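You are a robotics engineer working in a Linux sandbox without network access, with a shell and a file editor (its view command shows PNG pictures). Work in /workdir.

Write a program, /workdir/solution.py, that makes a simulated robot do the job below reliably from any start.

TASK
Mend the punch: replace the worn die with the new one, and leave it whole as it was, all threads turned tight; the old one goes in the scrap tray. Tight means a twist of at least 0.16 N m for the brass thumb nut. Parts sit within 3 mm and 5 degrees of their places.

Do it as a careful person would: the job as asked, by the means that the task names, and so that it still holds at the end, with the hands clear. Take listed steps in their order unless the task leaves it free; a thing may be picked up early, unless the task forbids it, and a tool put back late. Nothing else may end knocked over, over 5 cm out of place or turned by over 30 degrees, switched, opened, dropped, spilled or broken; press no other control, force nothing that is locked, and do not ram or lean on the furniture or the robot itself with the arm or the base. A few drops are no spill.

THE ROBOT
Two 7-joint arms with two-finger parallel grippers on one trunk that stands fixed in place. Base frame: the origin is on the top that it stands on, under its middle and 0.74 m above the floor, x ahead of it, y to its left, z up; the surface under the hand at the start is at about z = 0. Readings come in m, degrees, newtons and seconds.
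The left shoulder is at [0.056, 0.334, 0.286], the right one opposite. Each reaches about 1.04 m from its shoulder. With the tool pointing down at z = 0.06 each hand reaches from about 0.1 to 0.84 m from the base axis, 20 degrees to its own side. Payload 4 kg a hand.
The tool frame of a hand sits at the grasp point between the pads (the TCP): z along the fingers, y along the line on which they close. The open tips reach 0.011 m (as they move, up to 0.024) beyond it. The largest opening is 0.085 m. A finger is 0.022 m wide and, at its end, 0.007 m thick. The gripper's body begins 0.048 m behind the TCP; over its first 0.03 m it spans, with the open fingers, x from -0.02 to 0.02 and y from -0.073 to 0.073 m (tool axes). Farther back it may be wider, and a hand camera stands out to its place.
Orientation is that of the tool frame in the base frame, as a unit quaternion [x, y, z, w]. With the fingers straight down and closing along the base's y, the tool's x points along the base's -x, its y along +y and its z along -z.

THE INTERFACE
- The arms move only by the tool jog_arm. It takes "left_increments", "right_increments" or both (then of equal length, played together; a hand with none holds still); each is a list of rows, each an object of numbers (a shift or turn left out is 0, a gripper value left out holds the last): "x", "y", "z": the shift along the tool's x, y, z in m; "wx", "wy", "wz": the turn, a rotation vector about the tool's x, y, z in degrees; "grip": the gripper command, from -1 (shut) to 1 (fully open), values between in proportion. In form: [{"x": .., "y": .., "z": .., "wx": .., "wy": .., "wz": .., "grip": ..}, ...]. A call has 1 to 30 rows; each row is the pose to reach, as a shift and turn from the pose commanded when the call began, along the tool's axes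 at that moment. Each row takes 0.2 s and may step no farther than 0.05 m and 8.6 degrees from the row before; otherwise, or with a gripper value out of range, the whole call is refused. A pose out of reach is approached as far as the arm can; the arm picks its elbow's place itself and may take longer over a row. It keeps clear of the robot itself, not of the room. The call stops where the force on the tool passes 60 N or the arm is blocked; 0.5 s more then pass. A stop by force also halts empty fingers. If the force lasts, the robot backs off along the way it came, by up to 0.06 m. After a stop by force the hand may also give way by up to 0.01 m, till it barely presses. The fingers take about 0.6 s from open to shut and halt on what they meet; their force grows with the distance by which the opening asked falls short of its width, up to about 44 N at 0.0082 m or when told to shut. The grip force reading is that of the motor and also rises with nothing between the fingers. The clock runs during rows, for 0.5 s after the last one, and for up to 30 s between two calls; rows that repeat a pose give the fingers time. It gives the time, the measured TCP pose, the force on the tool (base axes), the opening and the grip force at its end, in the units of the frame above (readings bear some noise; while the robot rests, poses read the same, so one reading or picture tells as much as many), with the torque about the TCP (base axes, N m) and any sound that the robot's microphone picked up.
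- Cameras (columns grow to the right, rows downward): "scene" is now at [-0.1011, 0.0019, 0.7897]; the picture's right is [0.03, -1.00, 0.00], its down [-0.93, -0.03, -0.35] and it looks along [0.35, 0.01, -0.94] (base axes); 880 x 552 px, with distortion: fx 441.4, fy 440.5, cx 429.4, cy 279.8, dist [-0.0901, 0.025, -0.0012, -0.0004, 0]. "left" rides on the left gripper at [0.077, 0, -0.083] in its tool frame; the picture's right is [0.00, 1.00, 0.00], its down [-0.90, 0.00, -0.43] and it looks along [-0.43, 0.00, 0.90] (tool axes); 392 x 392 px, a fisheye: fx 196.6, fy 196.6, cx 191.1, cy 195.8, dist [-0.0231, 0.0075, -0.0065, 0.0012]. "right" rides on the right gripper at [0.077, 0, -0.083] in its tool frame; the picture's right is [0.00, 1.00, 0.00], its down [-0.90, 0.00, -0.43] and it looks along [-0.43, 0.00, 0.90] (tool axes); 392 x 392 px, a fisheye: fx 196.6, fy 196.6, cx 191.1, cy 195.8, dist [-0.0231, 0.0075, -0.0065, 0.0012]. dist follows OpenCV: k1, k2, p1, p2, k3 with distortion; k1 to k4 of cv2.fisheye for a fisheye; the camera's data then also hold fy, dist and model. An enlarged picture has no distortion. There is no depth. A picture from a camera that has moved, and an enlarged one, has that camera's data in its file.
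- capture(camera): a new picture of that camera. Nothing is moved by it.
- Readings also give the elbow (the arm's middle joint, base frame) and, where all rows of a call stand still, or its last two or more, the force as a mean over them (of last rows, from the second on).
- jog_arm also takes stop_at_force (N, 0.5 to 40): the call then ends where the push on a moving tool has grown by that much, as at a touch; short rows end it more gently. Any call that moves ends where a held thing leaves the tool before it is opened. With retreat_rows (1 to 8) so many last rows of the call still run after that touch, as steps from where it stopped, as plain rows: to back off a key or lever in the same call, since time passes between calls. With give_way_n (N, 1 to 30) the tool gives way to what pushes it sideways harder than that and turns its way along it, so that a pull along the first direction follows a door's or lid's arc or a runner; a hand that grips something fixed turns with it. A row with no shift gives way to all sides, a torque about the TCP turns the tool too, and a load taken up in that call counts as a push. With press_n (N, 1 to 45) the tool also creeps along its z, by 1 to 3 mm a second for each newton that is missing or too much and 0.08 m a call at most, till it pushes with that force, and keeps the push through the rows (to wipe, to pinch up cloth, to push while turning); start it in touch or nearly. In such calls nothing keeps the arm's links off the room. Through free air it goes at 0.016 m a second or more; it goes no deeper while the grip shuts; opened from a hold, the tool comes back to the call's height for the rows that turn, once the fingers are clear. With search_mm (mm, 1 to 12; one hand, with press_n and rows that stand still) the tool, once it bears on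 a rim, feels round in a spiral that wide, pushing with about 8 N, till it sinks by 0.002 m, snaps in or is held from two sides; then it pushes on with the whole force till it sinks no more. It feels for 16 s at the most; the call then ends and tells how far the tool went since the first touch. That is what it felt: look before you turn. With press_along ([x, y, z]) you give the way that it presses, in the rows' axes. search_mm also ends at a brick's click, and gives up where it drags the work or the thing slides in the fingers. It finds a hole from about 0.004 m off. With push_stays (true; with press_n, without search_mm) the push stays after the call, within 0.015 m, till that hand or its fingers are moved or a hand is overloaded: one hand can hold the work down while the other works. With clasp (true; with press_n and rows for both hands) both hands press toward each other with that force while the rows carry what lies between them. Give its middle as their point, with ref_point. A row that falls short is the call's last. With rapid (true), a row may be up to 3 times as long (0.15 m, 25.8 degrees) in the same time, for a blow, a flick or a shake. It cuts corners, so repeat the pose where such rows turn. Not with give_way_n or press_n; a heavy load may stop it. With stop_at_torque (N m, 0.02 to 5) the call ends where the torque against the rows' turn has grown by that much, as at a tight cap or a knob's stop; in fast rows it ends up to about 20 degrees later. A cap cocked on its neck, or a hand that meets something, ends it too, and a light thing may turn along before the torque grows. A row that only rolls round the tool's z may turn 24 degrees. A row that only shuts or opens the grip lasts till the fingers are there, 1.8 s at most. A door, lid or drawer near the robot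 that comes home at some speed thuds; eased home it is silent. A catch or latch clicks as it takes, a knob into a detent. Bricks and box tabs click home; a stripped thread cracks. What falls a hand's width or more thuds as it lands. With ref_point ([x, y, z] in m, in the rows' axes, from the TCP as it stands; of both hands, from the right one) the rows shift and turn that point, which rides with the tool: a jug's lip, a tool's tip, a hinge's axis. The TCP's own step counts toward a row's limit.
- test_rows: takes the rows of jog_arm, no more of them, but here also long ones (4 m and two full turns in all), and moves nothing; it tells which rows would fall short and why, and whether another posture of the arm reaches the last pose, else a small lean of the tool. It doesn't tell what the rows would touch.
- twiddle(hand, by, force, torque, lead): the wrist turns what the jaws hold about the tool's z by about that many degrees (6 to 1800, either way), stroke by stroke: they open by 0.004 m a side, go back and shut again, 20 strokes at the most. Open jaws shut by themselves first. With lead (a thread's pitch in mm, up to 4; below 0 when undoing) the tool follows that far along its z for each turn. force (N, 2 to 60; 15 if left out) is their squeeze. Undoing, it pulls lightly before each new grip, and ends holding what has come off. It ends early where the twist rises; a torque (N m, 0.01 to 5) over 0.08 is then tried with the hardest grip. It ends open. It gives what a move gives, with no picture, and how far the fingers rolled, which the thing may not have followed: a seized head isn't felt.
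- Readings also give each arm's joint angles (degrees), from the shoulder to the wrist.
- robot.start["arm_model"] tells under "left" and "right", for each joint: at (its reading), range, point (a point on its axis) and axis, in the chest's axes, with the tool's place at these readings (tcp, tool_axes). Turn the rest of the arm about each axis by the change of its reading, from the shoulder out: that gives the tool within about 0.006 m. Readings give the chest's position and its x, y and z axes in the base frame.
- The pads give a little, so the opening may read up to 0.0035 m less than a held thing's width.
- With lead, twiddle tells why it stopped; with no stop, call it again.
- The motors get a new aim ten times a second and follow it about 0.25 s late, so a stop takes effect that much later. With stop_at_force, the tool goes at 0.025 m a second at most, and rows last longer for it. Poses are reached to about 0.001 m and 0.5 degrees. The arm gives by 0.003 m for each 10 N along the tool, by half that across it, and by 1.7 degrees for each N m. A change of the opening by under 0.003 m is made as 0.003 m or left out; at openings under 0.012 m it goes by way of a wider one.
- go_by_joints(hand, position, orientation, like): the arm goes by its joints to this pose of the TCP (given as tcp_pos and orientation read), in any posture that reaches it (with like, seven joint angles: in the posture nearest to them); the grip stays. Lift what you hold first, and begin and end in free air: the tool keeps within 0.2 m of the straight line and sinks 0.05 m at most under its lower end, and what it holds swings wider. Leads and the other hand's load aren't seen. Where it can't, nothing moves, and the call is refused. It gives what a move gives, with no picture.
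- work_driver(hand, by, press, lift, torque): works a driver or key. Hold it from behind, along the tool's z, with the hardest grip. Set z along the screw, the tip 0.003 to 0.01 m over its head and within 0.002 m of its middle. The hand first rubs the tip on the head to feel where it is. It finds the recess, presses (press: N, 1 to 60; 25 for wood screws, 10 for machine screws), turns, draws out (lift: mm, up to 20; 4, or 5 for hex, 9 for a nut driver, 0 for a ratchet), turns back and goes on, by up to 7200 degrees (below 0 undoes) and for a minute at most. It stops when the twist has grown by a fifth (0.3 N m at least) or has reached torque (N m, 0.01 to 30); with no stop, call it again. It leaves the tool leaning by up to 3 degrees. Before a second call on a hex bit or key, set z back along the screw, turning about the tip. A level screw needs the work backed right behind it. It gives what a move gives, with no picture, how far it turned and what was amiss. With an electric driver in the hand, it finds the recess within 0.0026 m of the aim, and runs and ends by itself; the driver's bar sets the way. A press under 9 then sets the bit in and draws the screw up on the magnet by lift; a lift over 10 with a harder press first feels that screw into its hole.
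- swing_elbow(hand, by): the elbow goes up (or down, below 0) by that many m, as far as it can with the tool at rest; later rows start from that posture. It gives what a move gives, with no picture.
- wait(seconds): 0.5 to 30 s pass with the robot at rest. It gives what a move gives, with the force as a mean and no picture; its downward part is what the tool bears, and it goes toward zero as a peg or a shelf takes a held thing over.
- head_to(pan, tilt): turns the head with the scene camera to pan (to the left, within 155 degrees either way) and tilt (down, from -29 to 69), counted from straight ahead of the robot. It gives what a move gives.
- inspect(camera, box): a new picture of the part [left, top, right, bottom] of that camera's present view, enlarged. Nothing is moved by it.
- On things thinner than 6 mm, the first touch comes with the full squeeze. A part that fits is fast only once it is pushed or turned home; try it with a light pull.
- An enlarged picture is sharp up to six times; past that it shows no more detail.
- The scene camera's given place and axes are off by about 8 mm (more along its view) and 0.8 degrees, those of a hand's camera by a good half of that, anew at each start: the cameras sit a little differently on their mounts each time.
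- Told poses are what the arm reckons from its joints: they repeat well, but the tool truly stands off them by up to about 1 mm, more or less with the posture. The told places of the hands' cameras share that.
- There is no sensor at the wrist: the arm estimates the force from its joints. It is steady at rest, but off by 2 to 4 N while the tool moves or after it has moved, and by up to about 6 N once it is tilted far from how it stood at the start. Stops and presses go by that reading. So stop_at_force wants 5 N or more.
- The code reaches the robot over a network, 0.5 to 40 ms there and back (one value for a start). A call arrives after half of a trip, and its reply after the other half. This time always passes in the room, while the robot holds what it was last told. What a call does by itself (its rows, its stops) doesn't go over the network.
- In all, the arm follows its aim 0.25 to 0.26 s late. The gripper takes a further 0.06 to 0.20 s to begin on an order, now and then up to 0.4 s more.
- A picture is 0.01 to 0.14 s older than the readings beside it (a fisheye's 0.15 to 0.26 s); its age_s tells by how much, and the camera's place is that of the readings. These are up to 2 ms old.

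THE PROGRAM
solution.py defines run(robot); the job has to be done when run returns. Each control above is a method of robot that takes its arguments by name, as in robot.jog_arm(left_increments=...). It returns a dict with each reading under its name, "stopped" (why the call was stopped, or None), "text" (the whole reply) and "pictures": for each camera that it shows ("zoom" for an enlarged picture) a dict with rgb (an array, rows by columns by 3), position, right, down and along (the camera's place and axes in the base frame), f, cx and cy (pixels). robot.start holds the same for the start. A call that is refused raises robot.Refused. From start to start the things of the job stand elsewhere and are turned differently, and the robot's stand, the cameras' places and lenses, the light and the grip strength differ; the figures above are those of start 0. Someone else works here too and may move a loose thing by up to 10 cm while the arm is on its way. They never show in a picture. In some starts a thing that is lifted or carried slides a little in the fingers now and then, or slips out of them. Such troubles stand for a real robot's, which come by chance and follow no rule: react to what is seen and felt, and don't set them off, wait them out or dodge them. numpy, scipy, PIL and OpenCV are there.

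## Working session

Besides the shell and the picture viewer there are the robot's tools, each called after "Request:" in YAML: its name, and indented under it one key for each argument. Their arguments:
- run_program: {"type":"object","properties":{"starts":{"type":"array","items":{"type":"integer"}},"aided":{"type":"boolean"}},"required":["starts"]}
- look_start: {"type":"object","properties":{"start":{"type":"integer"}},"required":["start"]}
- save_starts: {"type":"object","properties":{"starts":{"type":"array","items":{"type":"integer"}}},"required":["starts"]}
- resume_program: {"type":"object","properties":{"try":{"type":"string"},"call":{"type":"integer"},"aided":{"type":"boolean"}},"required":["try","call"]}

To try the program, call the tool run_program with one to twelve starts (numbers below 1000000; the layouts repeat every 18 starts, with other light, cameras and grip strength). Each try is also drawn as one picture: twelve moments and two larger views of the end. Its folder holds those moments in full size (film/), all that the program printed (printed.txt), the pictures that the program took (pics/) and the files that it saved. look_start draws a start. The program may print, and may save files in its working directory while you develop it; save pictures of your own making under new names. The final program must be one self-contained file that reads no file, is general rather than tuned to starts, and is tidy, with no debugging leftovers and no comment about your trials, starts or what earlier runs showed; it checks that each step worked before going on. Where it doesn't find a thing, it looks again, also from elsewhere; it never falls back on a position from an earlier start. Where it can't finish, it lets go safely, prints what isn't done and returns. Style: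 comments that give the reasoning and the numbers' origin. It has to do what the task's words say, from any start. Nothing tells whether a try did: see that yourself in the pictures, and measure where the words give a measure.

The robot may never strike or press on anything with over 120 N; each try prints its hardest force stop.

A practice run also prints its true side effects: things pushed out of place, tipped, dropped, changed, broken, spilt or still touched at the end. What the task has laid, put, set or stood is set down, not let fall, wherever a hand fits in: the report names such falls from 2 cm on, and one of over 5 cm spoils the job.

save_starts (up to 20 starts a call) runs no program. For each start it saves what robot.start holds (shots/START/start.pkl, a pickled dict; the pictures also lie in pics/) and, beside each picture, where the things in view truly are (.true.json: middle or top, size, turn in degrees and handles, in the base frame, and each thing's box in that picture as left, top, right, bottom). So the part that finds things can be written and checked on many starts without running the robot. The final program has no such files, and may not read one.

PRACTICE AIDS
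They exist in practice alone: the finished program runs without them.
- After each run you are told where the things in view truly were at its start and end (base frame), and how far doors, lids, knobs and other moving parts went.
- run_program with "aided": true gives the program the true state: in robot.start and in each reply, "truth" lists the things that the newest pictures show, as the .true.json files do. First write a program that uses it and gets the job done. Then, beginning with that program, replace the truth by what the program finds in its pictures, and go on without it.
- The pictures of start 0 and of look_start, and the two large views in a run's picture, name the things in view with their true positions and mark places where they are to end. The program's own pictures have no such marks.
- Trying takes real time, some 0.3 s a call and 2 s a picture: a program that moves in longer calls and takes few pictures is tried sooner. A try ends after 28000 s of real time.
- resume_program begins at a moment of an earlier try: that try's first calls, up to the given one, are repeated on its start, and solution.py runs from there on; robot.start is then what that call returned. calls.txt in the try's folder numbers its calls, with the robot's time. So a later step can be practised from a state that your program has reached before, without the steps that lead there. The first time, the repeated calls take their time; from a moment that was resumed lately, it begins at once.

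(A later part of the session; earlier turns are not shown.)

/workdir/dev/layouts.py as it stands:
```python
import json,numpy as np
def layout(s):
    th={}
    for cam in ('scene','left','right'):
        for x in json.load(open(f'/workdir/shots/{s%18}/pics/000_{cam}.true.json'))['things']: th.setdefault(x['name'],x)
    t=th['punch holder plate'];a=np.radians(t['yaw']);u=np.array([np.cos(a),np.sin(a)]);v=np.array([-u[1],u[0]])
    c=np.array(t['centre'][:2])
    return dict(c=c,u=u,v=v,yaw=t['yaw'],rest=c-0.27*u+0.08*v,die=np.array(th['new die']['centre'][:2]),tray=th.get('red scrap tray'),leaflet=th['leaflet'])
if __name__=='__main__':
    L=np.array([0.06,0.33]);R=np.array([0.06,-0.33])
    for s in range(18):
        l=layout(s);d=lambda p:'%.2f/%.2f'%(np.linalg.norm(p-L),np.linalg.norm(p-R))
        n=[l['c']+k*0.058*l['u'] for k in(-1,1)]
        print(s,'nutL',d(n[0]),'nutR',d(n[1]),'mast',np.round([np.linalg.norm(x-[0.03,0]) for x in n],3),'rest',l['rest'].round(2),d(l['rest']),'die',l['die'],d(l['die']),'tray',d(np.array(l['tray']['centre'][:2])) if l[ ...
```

```bash
cd /workdir && cat src/e_scout.py
```

```text
# ------------------------------------------------------------------------- finding things

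class Scout:
    """Takes the cameras to where they see a thing, and keeps the room's record of it."""

    def __init__(self, pilot):
        self.pilot, self.rig, self.room = pilot, pilot.rig, pilot.room
        self.head_error = np.zeros(3)

    def read_scene(self, first_view):
        """Find the punch, the leaflet and the bare bench, turning the head if need be."""
        for pan in (None, 0, -40, 40):
            view = first_view if pan is None else self.rig.scene_view(pan)
            # Of its two ways round, take the one with u to the robot's right and v away from it.
            for score, punch in find_by_colour(view, Thing("punch", WHOLE_PUNCH, np.array([0.3, 0, 0]), -90), 0.6)[:1]:
                leaflet_score, leaflet = find_leaflet(view, punch)
                if score > 0.3 and leaflet_score > 0.4:
                    self.room.note(leaflet)
                    self.room.chart(view, self.room.note(punch))
                    return view, punch
        raise Trouble("the punch and its leaflet were not found")

    def survey(self):
        """Find everything. Returns the arm for the job, the stack's parts and the new die."""
        rig, room = self.rig, self.room
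        _, punch = self.read_scene(rig.view(rig.robot.start["pictures"]["scene"]).balance())
        for arm in rig.arms:
            self.pilot.park(arm)
        scene, punch = self.read_scene(rig.scene_view(heading(punch.foot + (0.25, 0, 0))))
        room.rest, room.tray, die = (Thing(name, kind, punch.foot, punch.yaw) for name, kind in
                                     (("rest", REST), ("scrap tray", TRAY), ("new die", NEW_DIE)))
        self.spot(scene, room.rest, 0.35)
        main, supposed_rest = self.best_arm(punch), room.rest.foot
        stack = self.measure_punch(main, punch, die)

        # The punch's true place takes most of the error out of the head's picture.
        self.head_error = punch.foot - room.base.foot
        self.check_leaflet(scene)
        unseen = []
        for thing in (room.rest, room.tray, die):
            thing.foot = room.base.foot
            if self.spot(scene, thing, 0.35 if thing is room.rest else 0.5):
                room.note(thing)
            else:
                unseen.append(thing)
        # A second look, from near by: the rest is often half hidden from the head,
        # and nothing is taken apart before the new die is known to be there.
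        for thing in dict.fromkeys([die, room.rest] + unseen):
            room.chart(scene, room.base)
            self.search(thing, main)
            room.note(thing)
        if apart(room.rest.foot, supposed_rest) > 0.1 and self.best_arm(room.base) is not main:
            main = self.best_arm(room.base)
            stack = self.measure_punch(main, room.base, die)
        room.chart(scene, room.base)
        return main, stack, die

    def best_arm(self, punch):
        """An arm works best about 0.5 m from its shoulder; the punch or the rest is often too near the other."""
        work = np.vstack([punch.at(POSTS), self.room.rest.foot])
        return min(self.rig.arms, key=lambda arm: np.abs(apart(work, arm.shoulder) - 0.52).max())

    def measure_punch(self, arm, punch, new_die):
        """Place the punch and its seats by its nuts, just as this arm reckons places. Returns the stack's parts."""
        room = self.room
        self.overview(arm, punch.foot, 0.28)
        nuts = [Thing("nut", NUT, punch.at(u, 0, NUT.seat)) for u in POSTS]
        self.calibrate(arm, nuts)
        room.base = room.note(Thing("punch", BASE, (nuts[0].foot + nuts[1].foot) * (0.5, 0.5, 0),
                                    heading(nuts[1].foot - nuts[0].foot)))
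        stack = [room.note(Thing(name, kind, room.base.at(u, 0, kind.seat), room.base.yaw)) for name, kind, u in STACK]
        room.seats = {part: replace(part) for part in stack}
        room.seats[new_die] = room.seats[stack[0]]
        return stack

    def check_leaflet(self, scene):
        """Place the leaflet anew from a view of the head, with that camera's error taken out."""
        scene.eye = scene.eye - self.head_error
        score, leaflet = find_leaflet(scene, self.room.base)
        if score > 0.4:
            self.room.note(leaflet)

    def set_up(self, arm, lost=None):
        """Calibrate a hand's camera, if that is still to do, on a round part that stands handy."""
        marks = [(abs(apart(part.foot, arm.shoulder) - 0.45), part) for part in self.room.seats
                 if part is not lost and part.kind.round and not part.tipped and part.foot[2] < 0.001]
        for _, mark in cheapest_first(marks)[:2]:
            with suppress(Trouble):
                if arm.mount is None:
                    self.overview(arm, mark.foot)
                    self.calibrate(arm, [mark])

    def calibrate(self, arm, marks):
        """Measure how the hand's camera sits, and where the marks (round parts) truly stand:
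        only with both right do they stay put as the hand turns and rises over them."""
        middle = np.mean([mark.top for mark in marks], 0)
        layout = [mark.top - middle for mark in marks]
        sightings = []

        def tops(unknown):
            return middle + (*unknown[6:8], 0) + Rotation.from_rotvec((0, 0, unknown[8])).apply(layout)

        def misfit(unknown):
            misses = []
            for view, index, ray in sightings:
                view.correct(unknown[:6])
                misses.append((view.cast(view.eye + view.axes @ ray, middle[2]) - tops(unknown)[index])[:2])
            # A sighting is good to 0.3 mm; a camera sits about 3 mm and 0.006 rad off on each axis.
            return np.r_[np.ravel(misses) / 0.0003, unknown / np.repeat((0.003, 0.006, 0.1), 3)]

        unknown = np.zeros(9)
        # One look from afar finds the marks, three from near by tell the camera's shift, and a last one its tilt.
        near = [(0.055, 0.03, roll) for roll in (-120, 0, 120)]
        for over, back, roll in ((0.17, 0.06, -40), *near, (0.17, 0.03, 120)):
            self.pilot.go_and_see(arm, tops(unknown).mean(0), middle[2] + over, back, roll)
            reach = 0.012 if sightings else 0.045
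            view = arm.look(np.vstack([surround(mark, reach + 0.008) for mark in marks]))
            view.correct(unknown[:6])
            for index, mark in enumerate(marks):
                for score, seen in find_by_edges(view, mark, reach)[:1]:
                    if score > GOOD_FIT:
                        sightings.append((view, index, view.axes.T @ (seen.top - view.eye)))
            if not sightings:
                raise Lost(f"the {marks[0].name} is not where it seemed to be")
            unknown = least_squares(misfit, unknown, loss="soft_l1", f_scale=2, x_scale=0.003).x
            for mark, top in zip(marks, tops(unknown)):
                mark.foot = mark.foot + top - mark.top
        if len(sightings) < 4 * len(marks) or np.percentile(np.abs(misfit(unknown)[:-9]), 80) > 4:
            raise Lost(f"the {arm.side} camera's pictures of the {marks[0].name} do not agree")
        arm.mount = unknown[:6]

    def overview(self, arm, point, height=0.22):
        """A wide picture from straight over a point, where the fingers hide little of it."""
        self.pilot.go_and_see(arm, point, height, 0.08)
        view = arm.look()
        if arm.grey is None:
            arm.grey = view.balance(self.room.grid.points()[::4, ::4][self.room.room_around[::4, ::4] > 0.02]).grey
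        return view

    def spot(self, view, thing, reach, least_colour=0.25):
        """Look in one view for a thing that stands on the bench, and note where it is."""
        find, least = (find_by_edges, GOOD_FIT) if thing.kind.bores else (find_by_colour, least_colour)
        found = [seen for score, seen in find(view, thing, reach)
                 if score > least and not self.is_another(view, thing, seen)]
        if found:
            thing.take_place_of(found[0])
        return bool(found)

    def is_another(self, view, part, seen):
        """Whether what looks like the part is only its picture on the leaflet, or something known
        of its size: another part, or a lug of the punch. In a glare only red stays itself."""
        body = part.kind.body
        for other in self.room.others(part):
            if other.kind.height > LOW and other.beside(other.kind.body, seen.middle) < 0:
                return True
            for solid in other.kind.solids:
                middle = other.at(solid.u, solid.v, (solid.low + solid.high) / 2)
                same_size = abs(solid.half_u + solid.radius - body.half_u - body.radius) < 0.005
                colours = {solid.colour, body.colour}
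                same_colour = len(colours) == 1 or (part.kind.round and "red" not in colours)
                # One view tells the line of sight well, but the height only roughly.
                in_line = apart(view.cast(seen.middle, middle[2]), middle) < 0.011
                if same_size and same_colour and in_line and abs(seen.middle[2] - middle[2]) < 0.035:
                    return True
        return self.room.grid.read(self.room.to_edge, seen.middle) < -0.03

    def search(self, thing, first_arm):
        """Look for a thing from over its last place, and then all over the bench."""
        room, last = self.room, thing.middle * (1, 1, 0)
        points = Grid(last, 0.8, 0.17).points().reshape(-1, 3)      # an overview takes in 0.3 m, so they overlap
        points = points[room.grid.read(room.to_edge, points) > -0.02]
        stations = [(apart(point, last) + 0.3 * (arm is not first_arm), arm, point)
                    for arm, point in product([first_arm] if first_arm.hold else self.rig.arms, points)]
        # A part in plain view scores over 0.7. One that is half hidden scores no more than
        # clutter can, so a poorer fit is only taken once more views have shown no better one.
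        found, wanted = [(0.0, None)], 0.7
        for _, arm, point in cheapest_first(stations):
            self.set_up(arm, thing)
            try:
                view = self.overview(arm, point)
            except NoWay:
                continue
            if thing.kind.bores:
                found += self.pick_out(arm, view, thing, point, wanted)
            else:
                found += self.size_up(arm, view, thing, point)
            if best_first(found)[0][0] > wanted:
                break
            wanted = max(wanted - (0.005 if thing.kind.round else 0.015), GOOD_FIT)     # more things look round
        score, seen = best_first(found)[0]
        if score < GOOD_FIT - 0.05:
            raise Stuck(f"the {thing.name} was not found")
        thing.take_place_of(seen)

    def size_up(self, arm, view, thing, point):
        """Search a wide view for a large thing near a point. Yields (score, thing), if there is any.
        Other things have its colour too, so it is judged by its edges, as seen from over it."""
        guess = replace(thing, foot=point)
        if self.spot(view, guess, 0.25, least_colour=0):
            with suppress(NoWay):
                if apart(guess.foot, point) > 0.05:
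                    view = self.overview(arm, guess.foot)
                    self.spot(view, guess, 0.05, least_colour=0)
            yield from match_edges(view, [replace(guess, yaw=guess.yaw + by) for by in range(-12, 13, 2)], 0.015)[:1]

    def pick_out(self, arm, view, part, point, wanted):
        """Search a wide view for a part that lies anyhow near a point. Yields (score, part) till one is good enough."""
        # A part looks different from each side, so the view is searched in tiles.
        reach = 2 * part.kind.extent
        tiles = Grid(point, max(0.15 - reach, 0), 2 * reach).points().reshape(-1, 3)
        tops = self.room.height_near(tiles, reach, part)
        middles = np.array([tile + z * UP for tile, top in zip(tiles, tops)
                            for z in np.arange(0.012, top + 0.022, 0.02)])
        tried = []
        for score, guess in find_fallen(view, part, middles, reach):
            fresh = all(apart(view.cast(guess.middle, 0), place) > part.kind.extent / 2 for place in tried)
            if score > GOOD_FIT - 0.1 and fresh and len(tried) < 3 and not self.is_another(view, part, guess):
                tried.append(view.cast(guess.middle, 0))
                score, seen = self.examine(arm, part, guess)
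                yield score, seen
                if score > wanted:
                    return

    def examine(self, arm, part, guess):
        """Look closely at what may be the part, from three sides. Returns a score, and how it lies."""
        views, telling, starts = [], [], []
        for roll in (None, -70, 70):
            try:
                if roll is not None:
                    self.pilot.go_and_see(arm, guess.middle, max(guess.middle[2] + 0.09, 0.16), 0.0, roll)
            except NoWay:
                continue
            views.append(view := arm.look(surround(guess, 0.035)))
            heights = guess.middle[2] + np.array([-0.014, 0, 0.014])
            middles = np.array([view.cast(guess.middle, z) for z in heights[heights > 0]])
            found = [seen for score, seen in find_fallen(view, part, middles, 0.025)
                     if score > GOOD_FIT - 0.1 and not self.is_another(view, part, seen)][:5]
            if found:
                telling.append(view)
                # One view tells the distance only roughly, so the joint fit starts from several.
                starts += [seen.posed(seen.middle + away * unit(seen.middle - view.eye))
                           for seen in found for away in np.linspace(-0.012, 0.012, 5)]
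            elif not telling:
                break
        if len(telling) < 2:
            return 0.0, guess
        met, seen = best_first(refine(telling, start, ANYHOW) for start in starts)[0]
        if part.kind is NUT:
            # Boss up, a nut has all the edges of an upright one and fits both ways about alike.
            # Upright, it meets only some 70 % as much of the other way's edges.
            other_met, other = refine(telling, seen.flipped(), ANYHOW)
            seen = other if other_met > met * (1 - 0.16 * seen.axes[2, 2]) else seen
        lowest = seen.at(*cloud(part.kind).T)[:, 2].min()
        if lowest < -0.006 or sum(self.is_another(view, part, seen) for view in views) > 1:
            return 0.0, seen
        # A false find shows in only some of the views, and often hangs in the air.
        matched = np.mean([max([0] + [score for score, _ in match_edges(view, [seen], 0.002)]) for view in views])
        hanging = lowest > self.room.height_near(seen.middle, part.kind.extent, part) + 0.008
        floor = self.room.height_near(seen.middle, 0, part)     # anything thicker than 8 mm may be a roof
        return (met + matched) / 2 - 0.15 * hanging, evened(seen, floor * (floor < 0.008))

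    def locate(self, arm, part, reach=0.025):
        """Measure a part's place closely, from where the hand is. Returns whether it was seen."""
        view = arm.look(surround(part, reach))
        found = [seen for score, seen in find_by_edges(view, part, reach) if score > GOOD_FIT]
        if found:
            part.take_place_of(found[0])
        return bool(found)

    def measure_hold(self, arm):
        """Parts slide in the fingers, so see how this one sits now."""
        arm.check_hold()
        view = arm.look(surround(arm.hold.part, 0.016))
        arm.check_hold()
        score, seen = find_in_hand(view, arm.hold.part)
        if score > GOOD_FIT - 0.2:      # the fingers hide some of it, and shade the rest
            arm.hold.measure(seen, arm.told_pose)
```

```bash
cd /workdir && cat src/b_vision.py
```

```text
# ------------------------------------------------------------------------- seeing

GOOD_FIT = 0.55     # least score of a fit by edges; clutter stays under it


class Grid:
    """A level square of points; rows run along the base's x, columns along its y."""

    def __init__(self, middle, half, step):
        self.count = int(np.ceil(half / step))
        self.middle, self.step = np.array(middle, float), step
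        self.shape = (2 * self.count + 1,) * 2

    def point(self, row, column):
        cells = np.stack([row - self.count, column - self.count, np.zeros_like(row)], -1)
        return self.middle + self.step * cells

    def points(self):
        return self.point(*np.indices(self.shape))

    def cell(self, points):
        return (points[..., :2] - self.middle[:2]) / self.step + self.count

    def read(self, image, points):
        cell = np.clip(np.rint(self.cell(points)).astype(int), 0, 2 * self.count)
        return image[cell[..., 0], cell[..., 1]]


class View:
    """A picture with its camera. Colours are given as shares of the bench's own grey,
    which takes out the camera's brightness and colour cast."""

    def __init__(self, picture, spheres):
        self.picture, self.spheres = picture, spheres
        self.rgb = cv2.GaussianBlur(np.asarray(picture["rgb"], np.float32), (0, 0), 0.6)
        self.grey = np.ones(3, np.float32)
        self.correct(np.zeros(6))

    def correct(self, mount):
        """Allow for the camera's true seat: a shift and a turn (rad) in its own axes."""
        told = np.column_stack([self.picture[axis] for axis in ("right", "down", "along")])
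        self.eye = np.asarray(self.picture["position"]) + told @ mount[:3]
        self.axes = told @ Rotation.from_rotvec(mount[3:]).as_matrix()

    def pixels(self, points):
        lens = self.picture
        x, y, z = np.moveaxis((points - self.eye) @ self.axes, -1, 0)
        across = np.hypot(x, y) + 1e-9
        # No lens here sees 70 degrees (1.22 rad) off its axis; the lens models fold back beyond.
        angle = np.minimum(np.arctan2(across, z), 1.22)
        if lens.get("model") == "fisheye":
            scale = angle * np.polyval([*lens["dist"][::-1], 1], angle ** 2) / across
        else:
            scale = np.tan(angle) / across
        x, y = x * scale, y * scale
        if lens.get("model") == "radial":
            k1, k2, p1, p2, k3 = lens["dist"]
            r2 = x * x + y * y
            gain = np.polyval([k3, k2, k1, 1], r2)
            x, y = (x * gain + 2 * p1 * x * y + p2 * (r2 + 2 * x * x),
                    y * gain + p1 * (r2 + 2 * y * y) + 2 * p2 * x * y)
        return np.stack([lens["cx"] + lens["f"] * x, lens["cy"] + lens.get("fy", lens["f"]) * y], -1)

    def colours(self, points):
        """The colours at a table (rows by columns) of points."""
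        where = self.pixels(points).astype(np.float32)
        return cv2.remap(self.rgb, where, None, cv2.INTER_LINEAR, borderMode=cv2.BORDER_REPLICATE) / self.grey

    def shows(self, points):
        """Which points lie in the picture and are not hidden by the robot."""
        where = self.pixels(points)
        shown = ((where > 1) & (where < np.array(self.rgb.shape[1::-1]) - 2)).all(-1)
        rays, depths = unit(points - self.eye), np.linalg.norm(points - self.eye, axis=-1)
        if self.picture.get("model") == "fisheye":
            shown &= rays @ self.axes[:, 2] > np.cos(np.radians(58))    # its round field
        for *middle, radius in self.spheres:
            line = middle - self.eye
            if (distance := np.linalg.norm(line)) > radius:     # a point shows beside a ball, or before it
                shown &= (rays @ line < np.sqrt(distance ** 2 - radius ** 2)) | (depths < distance - radius)
        return shown

    def cast(self, points, z):
        """Where the lines of sight through the points meet the level z."""
        rays = points - self.eye
        return self.eye + rays * (z - self.eye[2]) / rays[..., 2:]

    def pixel_size(self, point):
        return 0.001 / np.linalg.norm(self.pixels(point + 0.001 * self.axes[:, 0]) - self.pixels(point))

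    def balance(self, points=None):
        """Take the grey from points of bare bench; most of what lies just ahead of the robot is."""
        if points is None:
            points = Grid((0.2, 0, 0), 0.45, 0.01).points()[25:65].reshape(-1, 3)
        self.grey = np.median((self.colours(points[None])[0] * self.grey)[self.shows(points)], 0)
        return self


def has_colour(colours, name):
    """Sort colours (as shares of the bench's grey) into the few that the things have."""
    red, green, blue = np.moveaxis(colours, -1, 0)
    light = colours.mean(-1)
    if name == "red":
        return np.maximum(green, blue) < 0.55 * red
    if name == "amber":     # yellow paint and rust
        return (blue < 0.8 * red) & (blue < green) & (green > 0.55 * red) & (green < 1.05 * red)
    if name == "wood":      # paler than paint
        return has_colour(colours, "amber") & (blue > 0.5 * red)
    if name == "brass":     # its glare can be plain white
        return has_colour(colours, "amber") | (light > 1.05)
    if name == "blue":
        return (red < 0.82 * blue) & (light < 0.85)
    if name == "dark":
        return light < 0.55
    return (light > 0.6) & (colours.min(-1) > 0.72 * colours.max(-1))      # bare steel


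def draw(view, grid, thing):
    """How the thing looks to the view, cast on the grid: each cell's solid, counted from 1."""
    image = np.zeros(grid.shape, np.uint8)
    for number, solid in sorted(enumerate(thing.kind.solids, 1), key=lambda item: item[1].high):
        outlines = np.vstack([thing.outline(solid, z) for z in (solid.low, solid.high)])
        cells = grid.cell(view.cast(outlines, grid.middle[2]))[:, ::-1]
        cv2.fillConvexPoly(image, cv2.convexHull(np.rint(cells * 16).astype(np.int32)), number, shift=4)
    return image


def match_colours(view, thing, slack, yaws):
    """Slide the thing's drawing over the picture, by up to slack and at each yaw.
    Returns the best score (1: all of it in view, in the right colours) and that place."""
    kind = thing.kind
    level, half = thing.at(z=kind.height / 2), kind.extent + kind.height / 2 + 0.01
    small, large = Grid(level, half, 0.002), Grid(level, half + slack, 0.002)
    colours, shown = view.colours(large.points()), view.shows(large.points())
    names = np.array([None] + [solid.colour for solid in kind.solids])
    agree = {name: (shown * (2.0 * has_colour(colours, name) - 1)).astype(np.float32) for name in set(names[1:])}
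    best = (-np.inf, None)
    for yaw in yaws:
        drawing = draw(view, small, replace(thing, yaw=yaw))
        scores = []
        for name, agreement in agree.items():
            stencil = (names == name)[drawing].astype(np.float32)
            area = stencil.sum()
            if name and area > 50:      # slivers tell nothing
                scores.append(cv2.matchTemplate(agreement, stencil / area, cv2.TM_CCORR))
        score = np.mean(scores, 0)
        row, column = np.unravel_index(score.argmax(), score.shape)
        if score[row, column] > best[0]:
            shift = large.point(row + small.count, column + small.count) - level
            best = (score[row, column], replace(thing, foot=thing.foot + shift, yaw=yaw))
    return best


def find_by_colour(view, thing, reach):
    """Search for a large thing within reach of its place, from patches of its main colour.
    Returns (score, thing), the best first."""
    grid = Grid(thing.top, reach + thing.kind.extent, 0.004)
    mask = has_colour(view.colours(grid.points()), thing.kind.body.colour) & view.shows(grid.points())
    share = cv2.GaussianBlur(mask.astype(np.float32), (0, 0), 0.015 / grid.step)
    peaks = np.argwhere((share == ndimage.maximum_filter(share, 21)) & (share > 0.3))
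    seeds = [replace(thing, foot=np.r_[grid.point(*cell)[:2], thing.foot[2]])
             for cell in sorted(peaks, key=lambda cell: -share[tuple(cell)])[:10]]
    rough = [match_colours(view, seed, 0.08, thing.yaw + np.arange(-90, 90, 10))[1] for seed in seeds]
    return best_first(match_colours(view, guess, 0.01, guess.yaw + np.arange(-7, 8)) for guess in rough)


@lru_cache
def wireframe(kind):
    """Points along all edges of a kind: for each its place, the edge's direction and the
    normals of the two faces that meet there; then which are the body's, and which lie
    on a pin's smooth side."""
    rows, of_body, smooth = [], [], []
    bores = [pin(diameter, 0, kind.body.high, u=u) for u, diameter in kind.bores]
    for solid in (*kind.solids, *bores):
        outline = corners(solid, 48 if solid is kind.body else 24)
        sides = np.roll(outline, -1, 0) - outline
        outward = np.cross(unit(sides), UP)
        for i, (corner, side) in enumerate(zip(outline, sides)):
            for t, (z, face) in product((0,) if solid.radius else np.linspace(0.12, 0.88, 16),
                                        ((solid.low, -UP), (solid.high, UP))):
                rows.append((corner + t * side + z * UP, unit(side), face, face if solid in bores else outward[i]))
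                smooth.append(False)
            if solid.radius and solid not in bores:
                for z in np.arange(solid.low + 0.002, solid.high - 0.001, 0.002):
                    rows.append((corner + z * UP, UP, outward[i - 1], outward[i]))
                    smooth.append(True)
        of_body += [solid is kind.body] * (len(rows) - len(of_body))
    return (*np.array(rows).swapaxes(0, 1), np.array(of_body), np.array(smooth))


def edges(thing, eye):
    """The points on a thing's edges that an eye sees, their directions, and weights that sum
    to 1. An edge shows where a face at it does, a smooth side only where it turns away."""
    points, directions, first, second, of_body, smooth = wireframe(thing.kind)
    body, sight = thing.kind.body, unit((eye - thing.foot) @ thing.axes - points)
    first, second = (first * sight).sum(1), (second * sight).sum(1)
    seen = np.where(smooth, first * second < 0, np.maximum(first, second) > 0.15)
    for z in (body.low + 0.0005, body.high - 0.0005):       # the body hides what lies behind it
        way = (z - points[:, 2]) / (sight[:, 2] + 1e-9)
        crossing = points + way[:, None] * sight
        seen &= of_body | (way <= 0) | (Thing("", thing.kind, 0 * UP).beside(body, crossing) > 0)
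    weights = np.linalg.norm(np.cross(directions, sight), axis=1)[seen]
    return thing.foot + points[seen] @ thing.axes.T, directions[seen] @ thing.axes.T, weights / weights.sum()


def match_edges(view, guesses, reach):
    """Slide the guesses (one part in several attitudes) over the picture, by up to reach.
    Returns the best places with their scores: 1 where the picture has edges all along
    the part's own, about 0 on clutter."""
    middle, half = guesses[0].middle, guesses[0].kind.extent + 0.02
    step = max(view.pixel_size(middle), reach / 300, half / 70, 0.0008)
    large, small = Grid(middle, reach + half, step), Grid(middle, half, step)
    image = cv2.GaussianBlur(np.sqrt(view.colours(large.points())), (0, 0), 0.9)
    along_x, along_y = np.gradient(image, axis=(0, 1))
    # Squaring the slopes as complex numbers doubles their angle, so light-to-dark and
    # dark-to-light count alike. Slopes under 0.008 a cell are grain and shading.
    slope = ((along_x + 1j * along_y) ** 2).mean(-1)
    slope *= view.shows(large.points()) / (np.abs(slope) + 0.008 ** 2)
    field = np.dstack([slope.real, slope.imag]).astype(np.float32)
    score, choice = -1, 0
    for number, guess in enumerate(guesses):
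        points, directions, weights = edges(guess, view.eye)
        flat = view.cast(points, middle[2])
        along = view.cast(points + 0.001 * directions, middle[2]) - flat
        cells = np.clip(np.rint(small.cell(flat)).astype(int), 0, 2 * small.count)
        stencil = np.zeros((*small.shape, 2), np.float32)
        np.add.at(stencil, tuple(cells.T), toward(2 * heading(along) + 180)[:, :2] * weights[:, None])
        scores = cv2.matchTemplate(field, stencil, cv2.TM_CCORR)
        score, choice = np.maximum(score, scores), np.where(scores > score, number, choice)
    peaks = np.argwhere((score == ndimage.maximum_filter(score, 7)) & (score > 0.2))
    return [(value, guesses[choice[tuple(cell)]].posed(large.point(*(cell + small.count))))
            for value, cell in best_first((score[tuple(cell)], cell) for cell in peaks)[:8]]


# What a fit may change: shifts along the base's x, y and z, and turns about them.
ON_THE_LEVEL, ONLY_HEIGHT, UPRIGHT, ANYHOW = (1, 1, 0, 0, 0, 1), (0, 0, 1, 0, 0, 0), (1, 1, 1, 0, 0, 1), (1,) * 6


def edge_offsets(view, thing, window):
    """Look to both sides of each edge point, as far as the window, for the picture's edge.
    Returns rows of: point, direction looked in, offset found, weight (0 where none is)."""
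    points, directions, weights = edges(thing, view.eye)
    normals, steps = unit(np.cross(directions, points - view.eye)), np.linspace(-1, 1, 25)
    lines = points[:, None] + window * steps[:, None] * normals[:, None]
    span = max(view.pixel_size(thing.middle), 0.0003) * normals[:, None]
    change = np.linalg.norm(np.sqrt(view.colours(lines + span)) - np.sqrt(view.colours(lines - span)), axis=-1)
    peak = (change * (1 - 0.3 * steps ** 2)).argmax(1)
    weights = weights * view.shows(points)
    clear = (change.max(1) > 0.04) & (peak > 0) & (peak < len(steps) - 1)
    return np.c_[points, normals, window * steps[peak], clear * weights / max(weights.sum(), 0.7)]


def refine(views, thing, free):
    """Fit the thing's edges to those in the views, to a fraction of a pixel.
    Returns the share of its edges that were met, and the fitted thing."""
    pixel, lever = max(view.pixel_size(thing.middle) for view in views), thing.kind.extent
    if thing.kind.round and not thing.tipped:
        free = (*free[:5], 0)
    for window in np.maximum((0.003, 0.003, 0.002, 0.0015, 0.001, 0.001), 1.5 * pixel):
        rows = np.vstack([edge_offsets(view, thing, window) for view in views])
        points, normals, offsets, clear = rows[:, :3], rows[:, 3:6], rows[:, 6], rows[:, 7] / len(views)
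        effect = np.c_[normals, np.cross(points - thing.middle, normals) / lever] * free
        weights = clear
        for _ in range(6):      # least squares that lets go of points on other things' edges
            weighted = effect.T * weights
            change = np.linalg.solve(weighted @ effect + 1e-3 * np.eye(6), weighted @ offsets)
            misfit = offsets - effect @ change
            weights = clear / (1 + (3 * misfit / window) ** 2) ** 2
        if free[3]:
            turned = Rotation.from_rotvec(change[3:] / lever) * Rotation.from_matrix(thing.axes)
            angles = turned.as_euler("ZYX", degrees=True)
        else:
            angles = (thing.yaw + np.degrees(change[5] / lever),)
        thing = thing.posed(thing.middle + change[:3], *angles)
    return clear @ (np.abs(misfit) < max(0.0006, 0.6 * pixel)), thing


def has_its_colour(view, thing):
    """Whether the body has its colour, just inside the edge of the end that faces the eye."""
    body = thing.kind.body
    facing = unit(view.eye - thing.middle) @ thing.axes[:, 2]
    z = (body.low + body.high + facing * (body.high - body.low)) / 2
    colours = view.colours(0.8 * thing.outline(body, z)[None] + 0.2 * thing.at(z=z))
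    share = has_colour(colours, body.colour).mean()
    if thing.kind is NEW_DIE:       # it is polished, and may mirror something dark on most of its face
        share += 0.4 * has_colour(colours, "dark").mean()
    return share >= 0.5


def checked(view, matches, free):
    """The best matches that have the part's colour, fitted closely and scored anew."""
    matches = [match for match in best_first(matches)[:80] if has_its_colour(view, match[1])][:16]
    fits = [refine([view], guess, free) for _, guess in matches]
    return best_first(((score + met) / 2, fitted) for (score, _), (met, fitted) in zip(matches, fits))


def find_by_edges(view, part, reach):
    """Search for a part within reach of its place, lying as it does. Returns (score, part), the best first."""
    turns = (0,) if part.kind.round and not part.tipped else range(-8, 9, 2)
    guesses = [part.posed(part.middle, part.yaw + turn) for turn in turns]
    return checked(view, match_edges(view, guesses, reach), ON_THE_LEVEL)


def attitudes(part):
    """Yaws, tilts and rolls in which a fallen part may lie, finely enough for a fit to start from."""
    if part.kind.round:
        steps = {0: 360, 30: 45, 60: 30, 90: 15} | ({} if part.kind.reversible else {120: 30, 150: 45, 180: 360})
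        return [(yaw, 0, roll) for roll, step in steps.items() for yaw in range(0, 360, step)]
    # The holder comes to rest on an edge, by itself or with its punch or its knob for a prop.
    rolls = range(-120, 121, 30) if part.kind is HOLDER else range(-60, 91, 30)
    slants = [(tilt, 0) for tilt in (14, -14, 28, -28)] + [(0, roll) for roll in rolls]
    return [(part.yaw + turn, *slant) for turn in range(-90, 90, 4) for slant in slants]


def find_fallen(view, part, middles, reach):
    """Search for a part that may lie anyhow, within reach of any of the middles."""
    middles = middles[view.shows(middles)]
    guesses = [part.posed(0 * UP, *angles) for angles in attitudes(part)]
    matches = [match for middle in middles
               for match in match_edges(view, [replace(guess, foot=guess.foot + middle) for guess in guesses], reach)]
    return checked(view, matches, ANYHOW)


def evened(seen, floor):
    """A fitted part, made upright and put on the floor under it where it is as nearly so as can be told."""
    if seen.tipped > 90 and seen.kind.reversible:
        seen = seen.flipped()
    if seen.tipped < (15 if seen.kind.round else 3):
        seen = seen.posed(seen.middle, seen.yaw, 0, 0)
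        if seen.foot[2] < floor + 0.003:
            seen.foot[2] = floor
    return seen


def find_in_hand(view, part):
    """Fit a held part, which may have slid down in the fingers. Returns (score, part).
    One picture of a small part cannot well tell down from away, so that one only gets
    a new height, unless it fits far better as having shifted along the pads."""
    free, away = ONLY_HEIGHT if part.kind.round else UPRIGHT, toward(heading(part.middle - view.eye))
    slid = [refine([view], part.posed(part.middle - by * UP), free) for by in (0, -0.004, 0.004, 0.008, 0.012)]
    shifted = [refine([view], part.posed(part.middle + by * away), ON_THE_LEVEL) for by in (-0.003, 0.003)]
    return best_first(slid + [(score - 0.15, seen) for score, seen in shifted])[0]


def surround(thing, margin):
    """Points round the body, with a margin: what a close look has to take in."""
    outline = thing.outline(thing.kind.body, thing.kind.waist)
    return (outline[:, None] + margin * toward(np.arange(0, 360, 45))).reshape(-1, 3)


def plain_cells(view, grid):
    """Where the view shows something smooth and grey, as the bare bench is."""
    colours = view.colours(grid.points())
    slopes = np.gradient(cv2.GaussianBlur(np.log(colours + 0.05), (0, 0), 0.8), grid.step, axis=(0, 1))
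    # Shading and grain change the bench's brightness by under 0.7 % a mm; edges by more.
    return (np.hypot(*slopes).mean(-1) < 7) & has_colour(colours, "steel")


def grown(mask, by, grid):
    return ndimage.distance_transform_edt(~mask) * grid.step <= by


def find_leaflet(view, punch):
    """The leaflet stands behind the punch and faces it: a large patch of print with bare
    bench before and beside it. Returns a score of up to 1 and the leaflet."""
    grid = Grid(punch.at(v=0.3), 0.75, 0.003)
    printed = ~grown(~grown(~plain_cells(view, grid), 0.02, grid), 0.02, grid)
    evidence = view.shows(grid.points()) * (2.0 * printed - 1)
    body = LEAFLET.body

    def border(u, v, yaw, inset):
        """Points along the foot and the sides of its face, for many places at once."""
        along = np.linspace(-0.95, 0.95, 24)
        side = np.r_[along * body.half_u, np.sign(along) * (body.half_u - inset)]
        up = np.r_[np.full(24, inset), np.abs(along) * 0.15]
        back = np.where(up > 0, up * LEAFLET_SLANT, up) - body.half_v
        return (punch.at(u, v)[:, None] + side[:, None] * toward(yaw)[:, None]
                + back[:, None] * toward(yaw + 90)[:, None] + np.maximum(up, 0)[:, None] * UP)

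    def around(middle, half, step):
        axes = [m + np.arange(-h, h + s / 2, s) for m, h, s in zip(middle, half, step)]
        return np.array(list(product(*axes))).T

    places = around((0, 0.36, punch.yaw), (0.36, 0.16, 32), (0.02, 0.01, 4))
    scores = sum(sign * grid.read(evidence, view.cast(border(*places, inset), 0)).mean(1)
                 for sign, inset in ((1, 0.01), (1, 0.04), (-1, -0.02), (-1, -0.03))) / 4
    # The patch takes in the shadow at its foot, so the card's own edges settle the place.
    places = around(places[:, scores.argmax()], (0.032, 0.024, 5), (0.004, 0.002, 0.7))
    step = np.sqrt(view.colours(border(*places, 0.003))) - np.sqrt(view.colours(border(*places, -0.003)))
    u, v, yaw = places[:, np.minimum(step.mean(-1), 0.15).mean(1).argmax()]
    return scores.max(), Thing("leaflet", LEAFLET, punch.at(u, v), yaw)
```

```bash
cd /workdir && cat dev/mock.py; cat dev/hooks.py dev/blind.py; ls dev runs shots
```

```text
"""kinematic stand-in for logic tests"""
import sys,pickle,time,io,contextlib
sys.path.insert(0,'/workdir/dev')
import core
from core import *
from layouts import layout
np.set_printoptions(precision=3,suppress=True,linewidth=200)
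COL=dict(brass=(230,190,100),red=(190,50,45),steel=(235,235,240),amber=(170,120,50),dark=(50,50,55),blue=(70,90,115),wood=(200,160,120))
class Mock:
    class Refused(Exception): pass
    def __init__(s,n):
        s.start=st=pickle.load(open(f'/workdir/shots/{n}/start.pkl','rb')); l=layout(n); s.t=0; s.pics=0; s.calls=0
        s.f={h:(np.array(st[h+'_tcp_pos']),Rotation.from_quat(st[h+'_orientation']).as_matrix()) for h in('left','right')}; s.f0=dict(s.f)
        s.w={'left':.085,'right':.085}; s.held={}; s.force=0; s.lag=0
        s.base=Thing('base',BASE,np.r_[l['c'],0],l['yaw'])
        s.parts=[Thing(nm,k,s.base.at(u,0,k.seat),l['yaw']) for nm,k,u in STACK]+[Thing('new die',NEW_DIE,np.r_[l['die'],0])]
        tr=Thing('tray',TRAY,np.r_[l['tray']['centre'][:2],0],l['tray']['yaw']) if l['tray'] else Thing('tray',TRAY,s.base.at(.29,.06),l['yaw'])
        if n%18==13: tr=Thing('tray',TRAY,s.base.at(.15,.045),l['yaw']-42)
        s.tray=tr; s.rest=Thing('rest',REST,np.r_[l['rest'],0],l['yaw'])
        s.turn={p:0 for p in s.parts if p.kind is NUT}
    def reply(s,**k):
        r={'stopped':None,'text':'','time_s':s.t}; s.calls+=1
        for h,(p,R) in s.f.items():
            sh=np.array([.06,.33 if h=='left' else -.33,.2858]); l=p-WRIST*R[:,2]-sh; d=np.linalg.norm(l); a=(UPPER_ARM**2-FOREARM**2+d*d)/2/d
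            up=np.cross(np.cross(l,(0,0,1)),l); up/=np.linalg.norm(up)
            r.update({h+'_tcp_pos':p-s.lag*UP*(h in s.held),h+'_orientation':Rotation.from_matrix(R).as_quat(),h+'_gripper_width':s.w[h],h+'_force':[0,0,s.force],h+'_elbow':sh+l*a/d+up*np.sqrt(max(UPPER_ARM**2-a*a,1e-6))})
            r[h+'_joint angles']=[0,13,0,100,0,65,wrap(pose_of(p,R)[3]-heading(p-sh))*(1 if h=='right' else -1)]
        r.update(k); return r
    def support(s,p):
        if min(apart(p.foot,s.base.at(u)) for u in (0,*POSTS))<0.002: return p.kind.seat+(0.0075 if p.kind is NUT and p not in s.turn else 0)
        if apart(p.foot,s.rest.foot)<0.02: return REST.height
        if s.tray.beside(TRAY.body,p.foot)<-0.02: return .005
        return .024 if s.base.beside(BASE.body,p.foot)<0 else 0
    def jog_arm(s,**k):
        h='left' if 'left_increments' in k else 'right'; rows=k[h+'_increments']; p0,R0=s.f[h]; s.t+=.5; s.lag=0
        assert 1<=len(rows)<=30
        last=np.zeros(6)
        for r in rows:
            v=np.array([r.get(c,0) for c in('x','y','z','wx','wy','wz')],float); d=v-last; last=v; s.t+=.2
            assert np.linalg.norm(d[:3])<=.05 and np.linalg.norm(d[3:])<=(24 if not d[3:5].any() else 8.6),d
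            p,R=s.f[h]=(p0+R0@v[:3],R0@Rotation.from_rotvec(v[3:],degrees=True).as_matrix()); pose=pose_of(p,R)
            if h in s.held:
                H=s.held[h]; q=H.part
                if q in s.turn:
                    s.turn[q]-=d[5]
                    if s.turn[q]<0: s.turn[q]=0; return s.reply(stopped='torque')
                    q.foot=np.r_[q.foot[:2],NUT.seat+s.turn[q]/360*PITCH]
                    if s.turn[q]>2150 and H.foot(pose)[2]>q.foot[2]+.002: del s.turn[q]
                    else: s.lag=H.foot(pose)[2]-q.foot[2] if s.turn[q]>2000 else 0
                else:
                    q.foot,q.yaw=H.foot(pose),pose[3]+H.yaw; under=s.support(q)-q.foot[2]
                    if under>0.0005:
                        q.foot[2]+=under; s.f[h]=(p+(0,0,under),R)
                        if q.kind is NUT and q.foot[2]>.09: s.turn[q]=2160
                        return s.reply(stopped='force')
            if 'grip' in r:
                s.w[h]=(r['grip']+1)/2*.085; s.t+=.6
                if r['grip']>-1: s.held.pop(h,None)
                else:
                    for q in s.parts:
                        if np.linalg.norm(q.at(z=q.kind.tips+.008)-p-.017*R[:,2])<.008: s.held[h]=Hold(q,pose,Grip(*[None]*6)); s.w[h]=q.kind.width
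        return s.reply()
    def test_rows(s,**k):
        assert len(list(k.values())[0])<=30
        return {'text':'every row is in reach'}
    def wait(s,seconds): s.t+=seconds; return s.reply()
    def head_to(s,**k): return s.reply()
    def swing_elbow(s,**k): return s.reply()
    go_by_joints=swing_elbow
    def twiddle(s,**k): s.held.pop(k['hand'],None); s.t+=11; return s.reply(stopped='the twist at the wrist rose to the torque asked for')
    def inspect(s,camera,box): return s.capture(camera,box)
    def capture(s,camera,box=None):
        c=dict(s.start['pictures'][camera]); s.pics+=1
        if camera=='scene': return s.reply(pictures={'scene':c})
        (p,R),(p0,R0)=s.f[camera],s.f0[camera]; M=R@R0.T
        c['position']=p+M@(c['position']-p0)
        for a in('right','down','along'): c[a]=M@c[a]
        if box:
            lo,hi=np.tan((np.reshape(box,(2,2))-(c['cx'],c['cy']))/c['f']); f=392/(hi-lo).max()
            c.update(f=f,fy=f,model=None,cx=196-f*(lo+hi)[0]/2,cy=196-f*(lo+hi)[1]/2)
        v=View(c,()); im=np.full((392,392,3),170,np.uint8)
        def fill(P,col):
            if ((P-v.eye)@v.axes[:,2]).min()>0.01: cv2.fillConvexPoly(im,cv2.convexHull(np.rint(v.pixels(P)*16).astype(np.int32)),col,cv2.LINE_8,4)
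        dense=lambda P:np.linspace(P,np.roll(P,1,0),6).reshape(-1,3)
        for t,so in sorted(((t,so) for t in s.parts+[s.base,s.tray,s.rest] for so in t.kind.solids),key=lambda x:x[0].foot[2]+(x[1].high if x[1].colour else x[1].low)):
            col=np.array(COL.get(so.colour,(200,200,200)),float)
            fill(np.vstack([dense(t.outline(so,z)) for z in(so.low,so.high)]),tuple(col*.7)); fill(dense(t.outline(so,so.high)),tuple(col))
            if so is t.kind.body:
                for u,d in t.kind.bores: fill(t.outline(pin(d,0,0,u=u),so.high),(40,40,40))
        c['rgb']=im
        return s.reply(pictures={'zoom' if box else camera:c})
if __name__=='__main__':
    cl=Planner.choose_leg
    def choose(self,part,goal,c):
        leg=cl(self,part,goal,c); b=self.room.base; o=leg.place[:3]-b.foot; last=leg.onto is goal
        if goal is not b or not last: print('  %s %s%d(%.2f,%.2f)%s'%(part.name.split()[-1][:3] if 'plate' not in part.name else part.name[:3],leg.grip.arm.side[0],leg.grip.lean,o@toward(b.yaw),o@toward(b.yaw+90),'' if last else '*')+('' if abs(leg.put[4]-leg.grip.lean)<1 else '>%d'%leg.put[4]),end='')
        return leg
    Planner.choose_leg=choose
    for n in map(int,sys.argv[1:]):
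        m=Mock(n); t=time.time(); print(n,end='')
        try: run(m)
        except Trouble as e: print('TROUBLE',e)
        print(' | sim %.0f calls %d pics %d cpu %.0f'%(m.t,m.calls,m.pics,time.time()-t),flush=True)


# ---- dev hooks
def _hook():
    import sys, pickle, time, traceback, functools
    G = globals()
    np.set_printoptions(precision=4, suppress=True, linewidth=250)
    log = open('log.txt', 'w', buffering=1)
    S = dict(n=0, t=0.0, truth=None, depth=0, pic=0)
    KN = {id(v): k for k, v in G.items() if isinstance(v, Kind)}
    TN = dict(NUT='brass thumb nut', SPRING='red urethane spring', NEW_DIE='new die', WORN_DIE='worn die', STRIPPER='yellow stripper plate',
              HOLDER='punch holder plate', TRAY='red scrap tray')
    rec = open('views.pkl', 'wb')
    rooms = open('rooms.pkl', 'wb')

    def P(*a):
        print('%4d %6.1f ' % (S['n'], S['t']) + ' ' * S['depth'], *a, file=log)

    def tprint(*a, **k):
        if 'file' in k:
            return _print(*a, **k)
        P('PRINT', *a)
        if a[0].startswith('Stopped'): _print('%d:' % S['n'], *a)
    import builtins
    _print = builtins.print
    G['print'] = tprint
    call = Rig.call

    def logged(self, control, **k):
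        r = call(self, control, **k)
        S['n'] += 1; S['t'] = r.get('time_s', S['t'])
        if r.get('pictures'):
            S['truth'] = r.get('truth'); S['pic'] = S['n']
            for p in r['pictures'].values():
                p['n'] = S['n']; p['truth'] = r.get('truth')
        side = k.get('hand') or ('left' if 'left_increments' in k else 'right' if 'right_increments' in k else None)
        if side:
            a = self.arms[side == 'right']; rows = k.get(side + '_increments', ())
            opt = {x: y for x, y in k.items() if 'incr' not in x and x != 'hand'}
            P('.', control[:5], side[0], len(rows), opt or '', 'p', a.told_pose[:3], 'y%.1f l%.1f' % tuple(a.told_pose[3:]), 'w%.4f' % a.opening,
              'F', a.read('force').round(1), 'Tz%.2f' % a.read('torque')[2], 'J' + ','.join('%.0f' % j for j in a.read('joint angles')),
              ('STOP ' + str(r['stopped'])[:110]) if r['stopped'] else '', 'REACH' + r['text'].split('out of reach')[1].split('\n')[0][38:200] if 'out of reach' in r['text'] else '',
              ' | '.join(l for l in r['text'].split('\n') if 'sound' in l.lower() or 'heard' in l.lower()), ' | '.join(l for l in r['text'].split('\n') if not l.startswith(('left_', 'right_', 'time', 'chest', 'head'))) if control == 'twiddle' or 'search_mm' in k else '')
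        return r
    Rig.call = logged

    def miss(thing, truth):
        name = TN.get(KN.get(id(thing.kind)))
        c = [t for t in truth or () if t.get('name') == name and 'centre' in t]
        if not c:
            return ''
        cl = thing.foot + cloud(thing.kind) @ thing.axes.T; mid = (cl.min(0) + cl.max(0)) / 2
        t = min(c, key=lambda t: np.linalg.norm(t['centre'] - mid))
        return 'miss mm %s top %.1f tilt %.0f/%s' % ((1000 * (mid[:2] - t['centre'][:2])).round(1), 1000 * (cl[:, 2].max() - t['foot_top_z'][1]), thing.tipped, t.get('tilt')) + \
            ('' if thing.kind.round else ' yaw %.1f' % wrap(thing.yaw - t['yaw'], 90))

    def seeing(name):
        f = G[name]

        @functools.wraps(f)
        def w(view, thing, *a, **k):
            r = f(view, thing, *a, **k)
            kn = KN.get(id(thing.kind))
            pickle.dump(dict(f=name, pic=view.picture, spheres=view.spheres, eye=view.eye, axes=view.axes, grey=view.grey,
                             kind=kn, name=thing.name, foot=thing.foot, yaw=thing.yaw, tilt=thing.tilt, roll=thing.roll, args=a), rec); rec.flush()
            rs = r if isinstance(r, list) else [r]
            P('SEE', name, 'pic', view.picture.get('n'), thing.name, 'scores', ['%.2f' % x[0] for x in rs[:3]],
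              *(('at', rs[0][1].foot, 'moved mm', (1000 * (rs[0][1].foot - thing.foot)).round(1), 'dyaw %.1f' % (rs[0][1].yaw - thing.yaw), miss(rs[0][1], view.picture.get('truth')))
                if rs and rs[0][1] is not None else ('NONE; guess', miss(thing, view.picture.get('truth')))))
            return r
        G[name] = w
    for name in ('find_by_edges', 'find_in_hand', 'find_by_colour', 'find_fallen'):
        seeing(name)

    def step(cls, name):
        f = getattr(cls, name)

        def w(self, *a, **k):
            P('>', name, *[x.name if isinstance(x, Thing) else x.side if isinstance(x, Arm) else '' for x in a]); S['depth'] += 1
            if name == 'choose_leg':
                pickle.dump((S['n'], {t.name: (t.foot, t.yaw, t.tilt, t.roll) for t in self.room.things}), rooms); rooms.flush()
            try:
                r = f(self, *a, **k)
                if isinstance(r, Leg):
                    P('LEG', r.grip.arm.side, r.grip.lean, 'w', r.grip.width, 'top', r.grip.top(r.put[4]).round(1), 'pick', r.pick, 'put', r.put, 'onto', r.onto and r.onto.name)
                if name == 'calibrate':
                    P('MOUNT', a[0].mount, [miss(m, S['truth']) for m in a[1]])
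                if name == 'examine':
                    sc, q = r; P('EXAMINED', *((q.middle, 'ypr %.0f %.0f %.0f' % (q.yaw, q.tilt, q.roll), 's%.2f' % sc, miss(q, S['truth'])) if sc > .5 else ('no %.2f' % sc, miss(a[2], S['truth']))))
                if name == 'survey':
                    P('ROOM', [(t.name, t.foot.round(3).tolist(), round(float(t.yaw), 1)) for t in self.room.things])
                return r
            except Exception as e:
                P('! %s in %s: %s' % (type(e).__name__, name, e)); raise
            finally:
                S['depth'] -= 1
        setattr(cls, name, w)
    for name in ('survey calibrate search examine move choose_leg drag take fit set_down find_again unscrew screw_on').split():
        for cls in (Job, Scout, Planner, Pilot, Thread):
            if hasattr(cls, name):
                step(cls, name)
    if '_stage' in G:
        _stage(P, S)
    real = G['run']

    def run(robot):
        t = time.process_time()
        for p in robot.start['pictures'].values():
            p['n'] = 0; p['truth'] = robot.start.get('truth')
        tape = open('tape.pkl', 'wb')
        pickle.dump(robot.start, tape)

        class Taped:
            start, Refused = robot.start, robot.Refused

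            def __getattr__(self, name):
                def f(**k):
                    try:
                        r = getattr(robot, name)(**k)
                    except robot.Refused as e:
                        P('REFUSED', name, str(e)[:200]); pickle.dump((name, k, str(e)), tape); raise
                    pickle.dump((name, k, r), tape); tape.flush()
                    if name == 'test_rows' and 'fall short' in r['text']:
                        P('TEST', len(list(k.values())[0]), r['text'][:260].replace('\n', ' '))
                    return r
                return f
        try:
            real(Taped())
        except Exception:
            P(traceback.format_exc()); _print(traceback.format_exc()[-600:])
        _print('END sim %.0f calls %d cpu %.0f' % (S['t'], S['n'], time.process_time() - t))
    return run


_real_run = run


def run(robot):
    globals()['run'] = _real_run
    _hook()(robot)


def _stage(P, S):
    """practice only: let close looks fail, to exercise the second look"""
    locate = Scout.locate
    st = {}

    def l(self, arm, part):
        scene = self.rig.robot.start['pictures']['scene']
        rng = st.setdefault('rng', np.random.default_rng(int(np.asarray(scene['rgb'], int).sum())))
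        if min(abs(scene['f'] - f) for f in [442.1, 481.9]) > 0.06 and rng.random() < 0.3:
            print('BLIND', part.name, part.foot.round(3))
            return False
        return locate(self, arm, part)
    Scout.locate = l
dev:
all.sh
base0.py
blind.py
build.sh
core.py
ev.sh
exam.py
exam2.py
geo.py
hooks.py
last.sh
layouts.py
lg.sh
log.sh
maps.py
mc.py
mc.sh
mock.py
mont.py
patch.py
pp.py
probe.py
probe2.py
replay.py
s.sh
stage.py
state.py
tight.py
try_state.py
views.py

runs:
002_start0
003_start0
004_start0
005_start0
006_start0
007_start0
007_start1
007_start15
007_start5
008_start0
009_start0
010_start0
011_start0
012_start11
012_start12
012_start8
012_start9
014_start7
015_start0
015_start10
015_start8
015_start9
016_start1
016_start11
016_start12
016_start13
016_start15
016_start17
016_start2
016_start3
016_start4
016_start5
016_start6
016_start7
017_start15
017_start7
018_start14
018_start16
018_start18
018_start19
018_start22
018_start25
018_start26
018_start27
018_start28
018_start29
018_start33
018_start35
019_start36
019_start37
019_start38
019_start39
019_start40
019_start41
019_start42
019_start46
019_start49
019_start50
019_start52
019_start53
020_start54
020_start55
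020_start56
020_start57
020_start58
020_start59
020_start62
020_start63
020_start66
020_start67
020_start68
020_start71
021_start62
022_start72
022_start74
022_start75
022_start77
022_start78
022_start79
022_start80
022_start82
022_start83
022_start85
022_start87
022_start88
023_start100
023_start101
023_start102
023_start103
023_start104
023_start105
023_start106
023_start107
023_start108
023_start109
023_start110
023_start111
024_start105
024_start109
024_start90
024_start93
024_start95
024_start97
024_start98
024_start99
025_start112
025_start113
025_start114
025_start115
025_start116
025_start117
025_start118
025_start119
025_start120
025_start121
025_start122
025_start123
026_start112
026_start113
026_start120
027_start124
027_start125
027_start126
027_start127
027_start128
027_start129
027_start130
027_start131
027_start132
027_start133
027_start134
027_start135
mock

shots:
0
1
10
11
12
13
14
15
16
17
18
19
2
20
21
22
23
24
25
26
27
28
29
3
30
31
32
33
34
35
4
5
6
7
8
9
```

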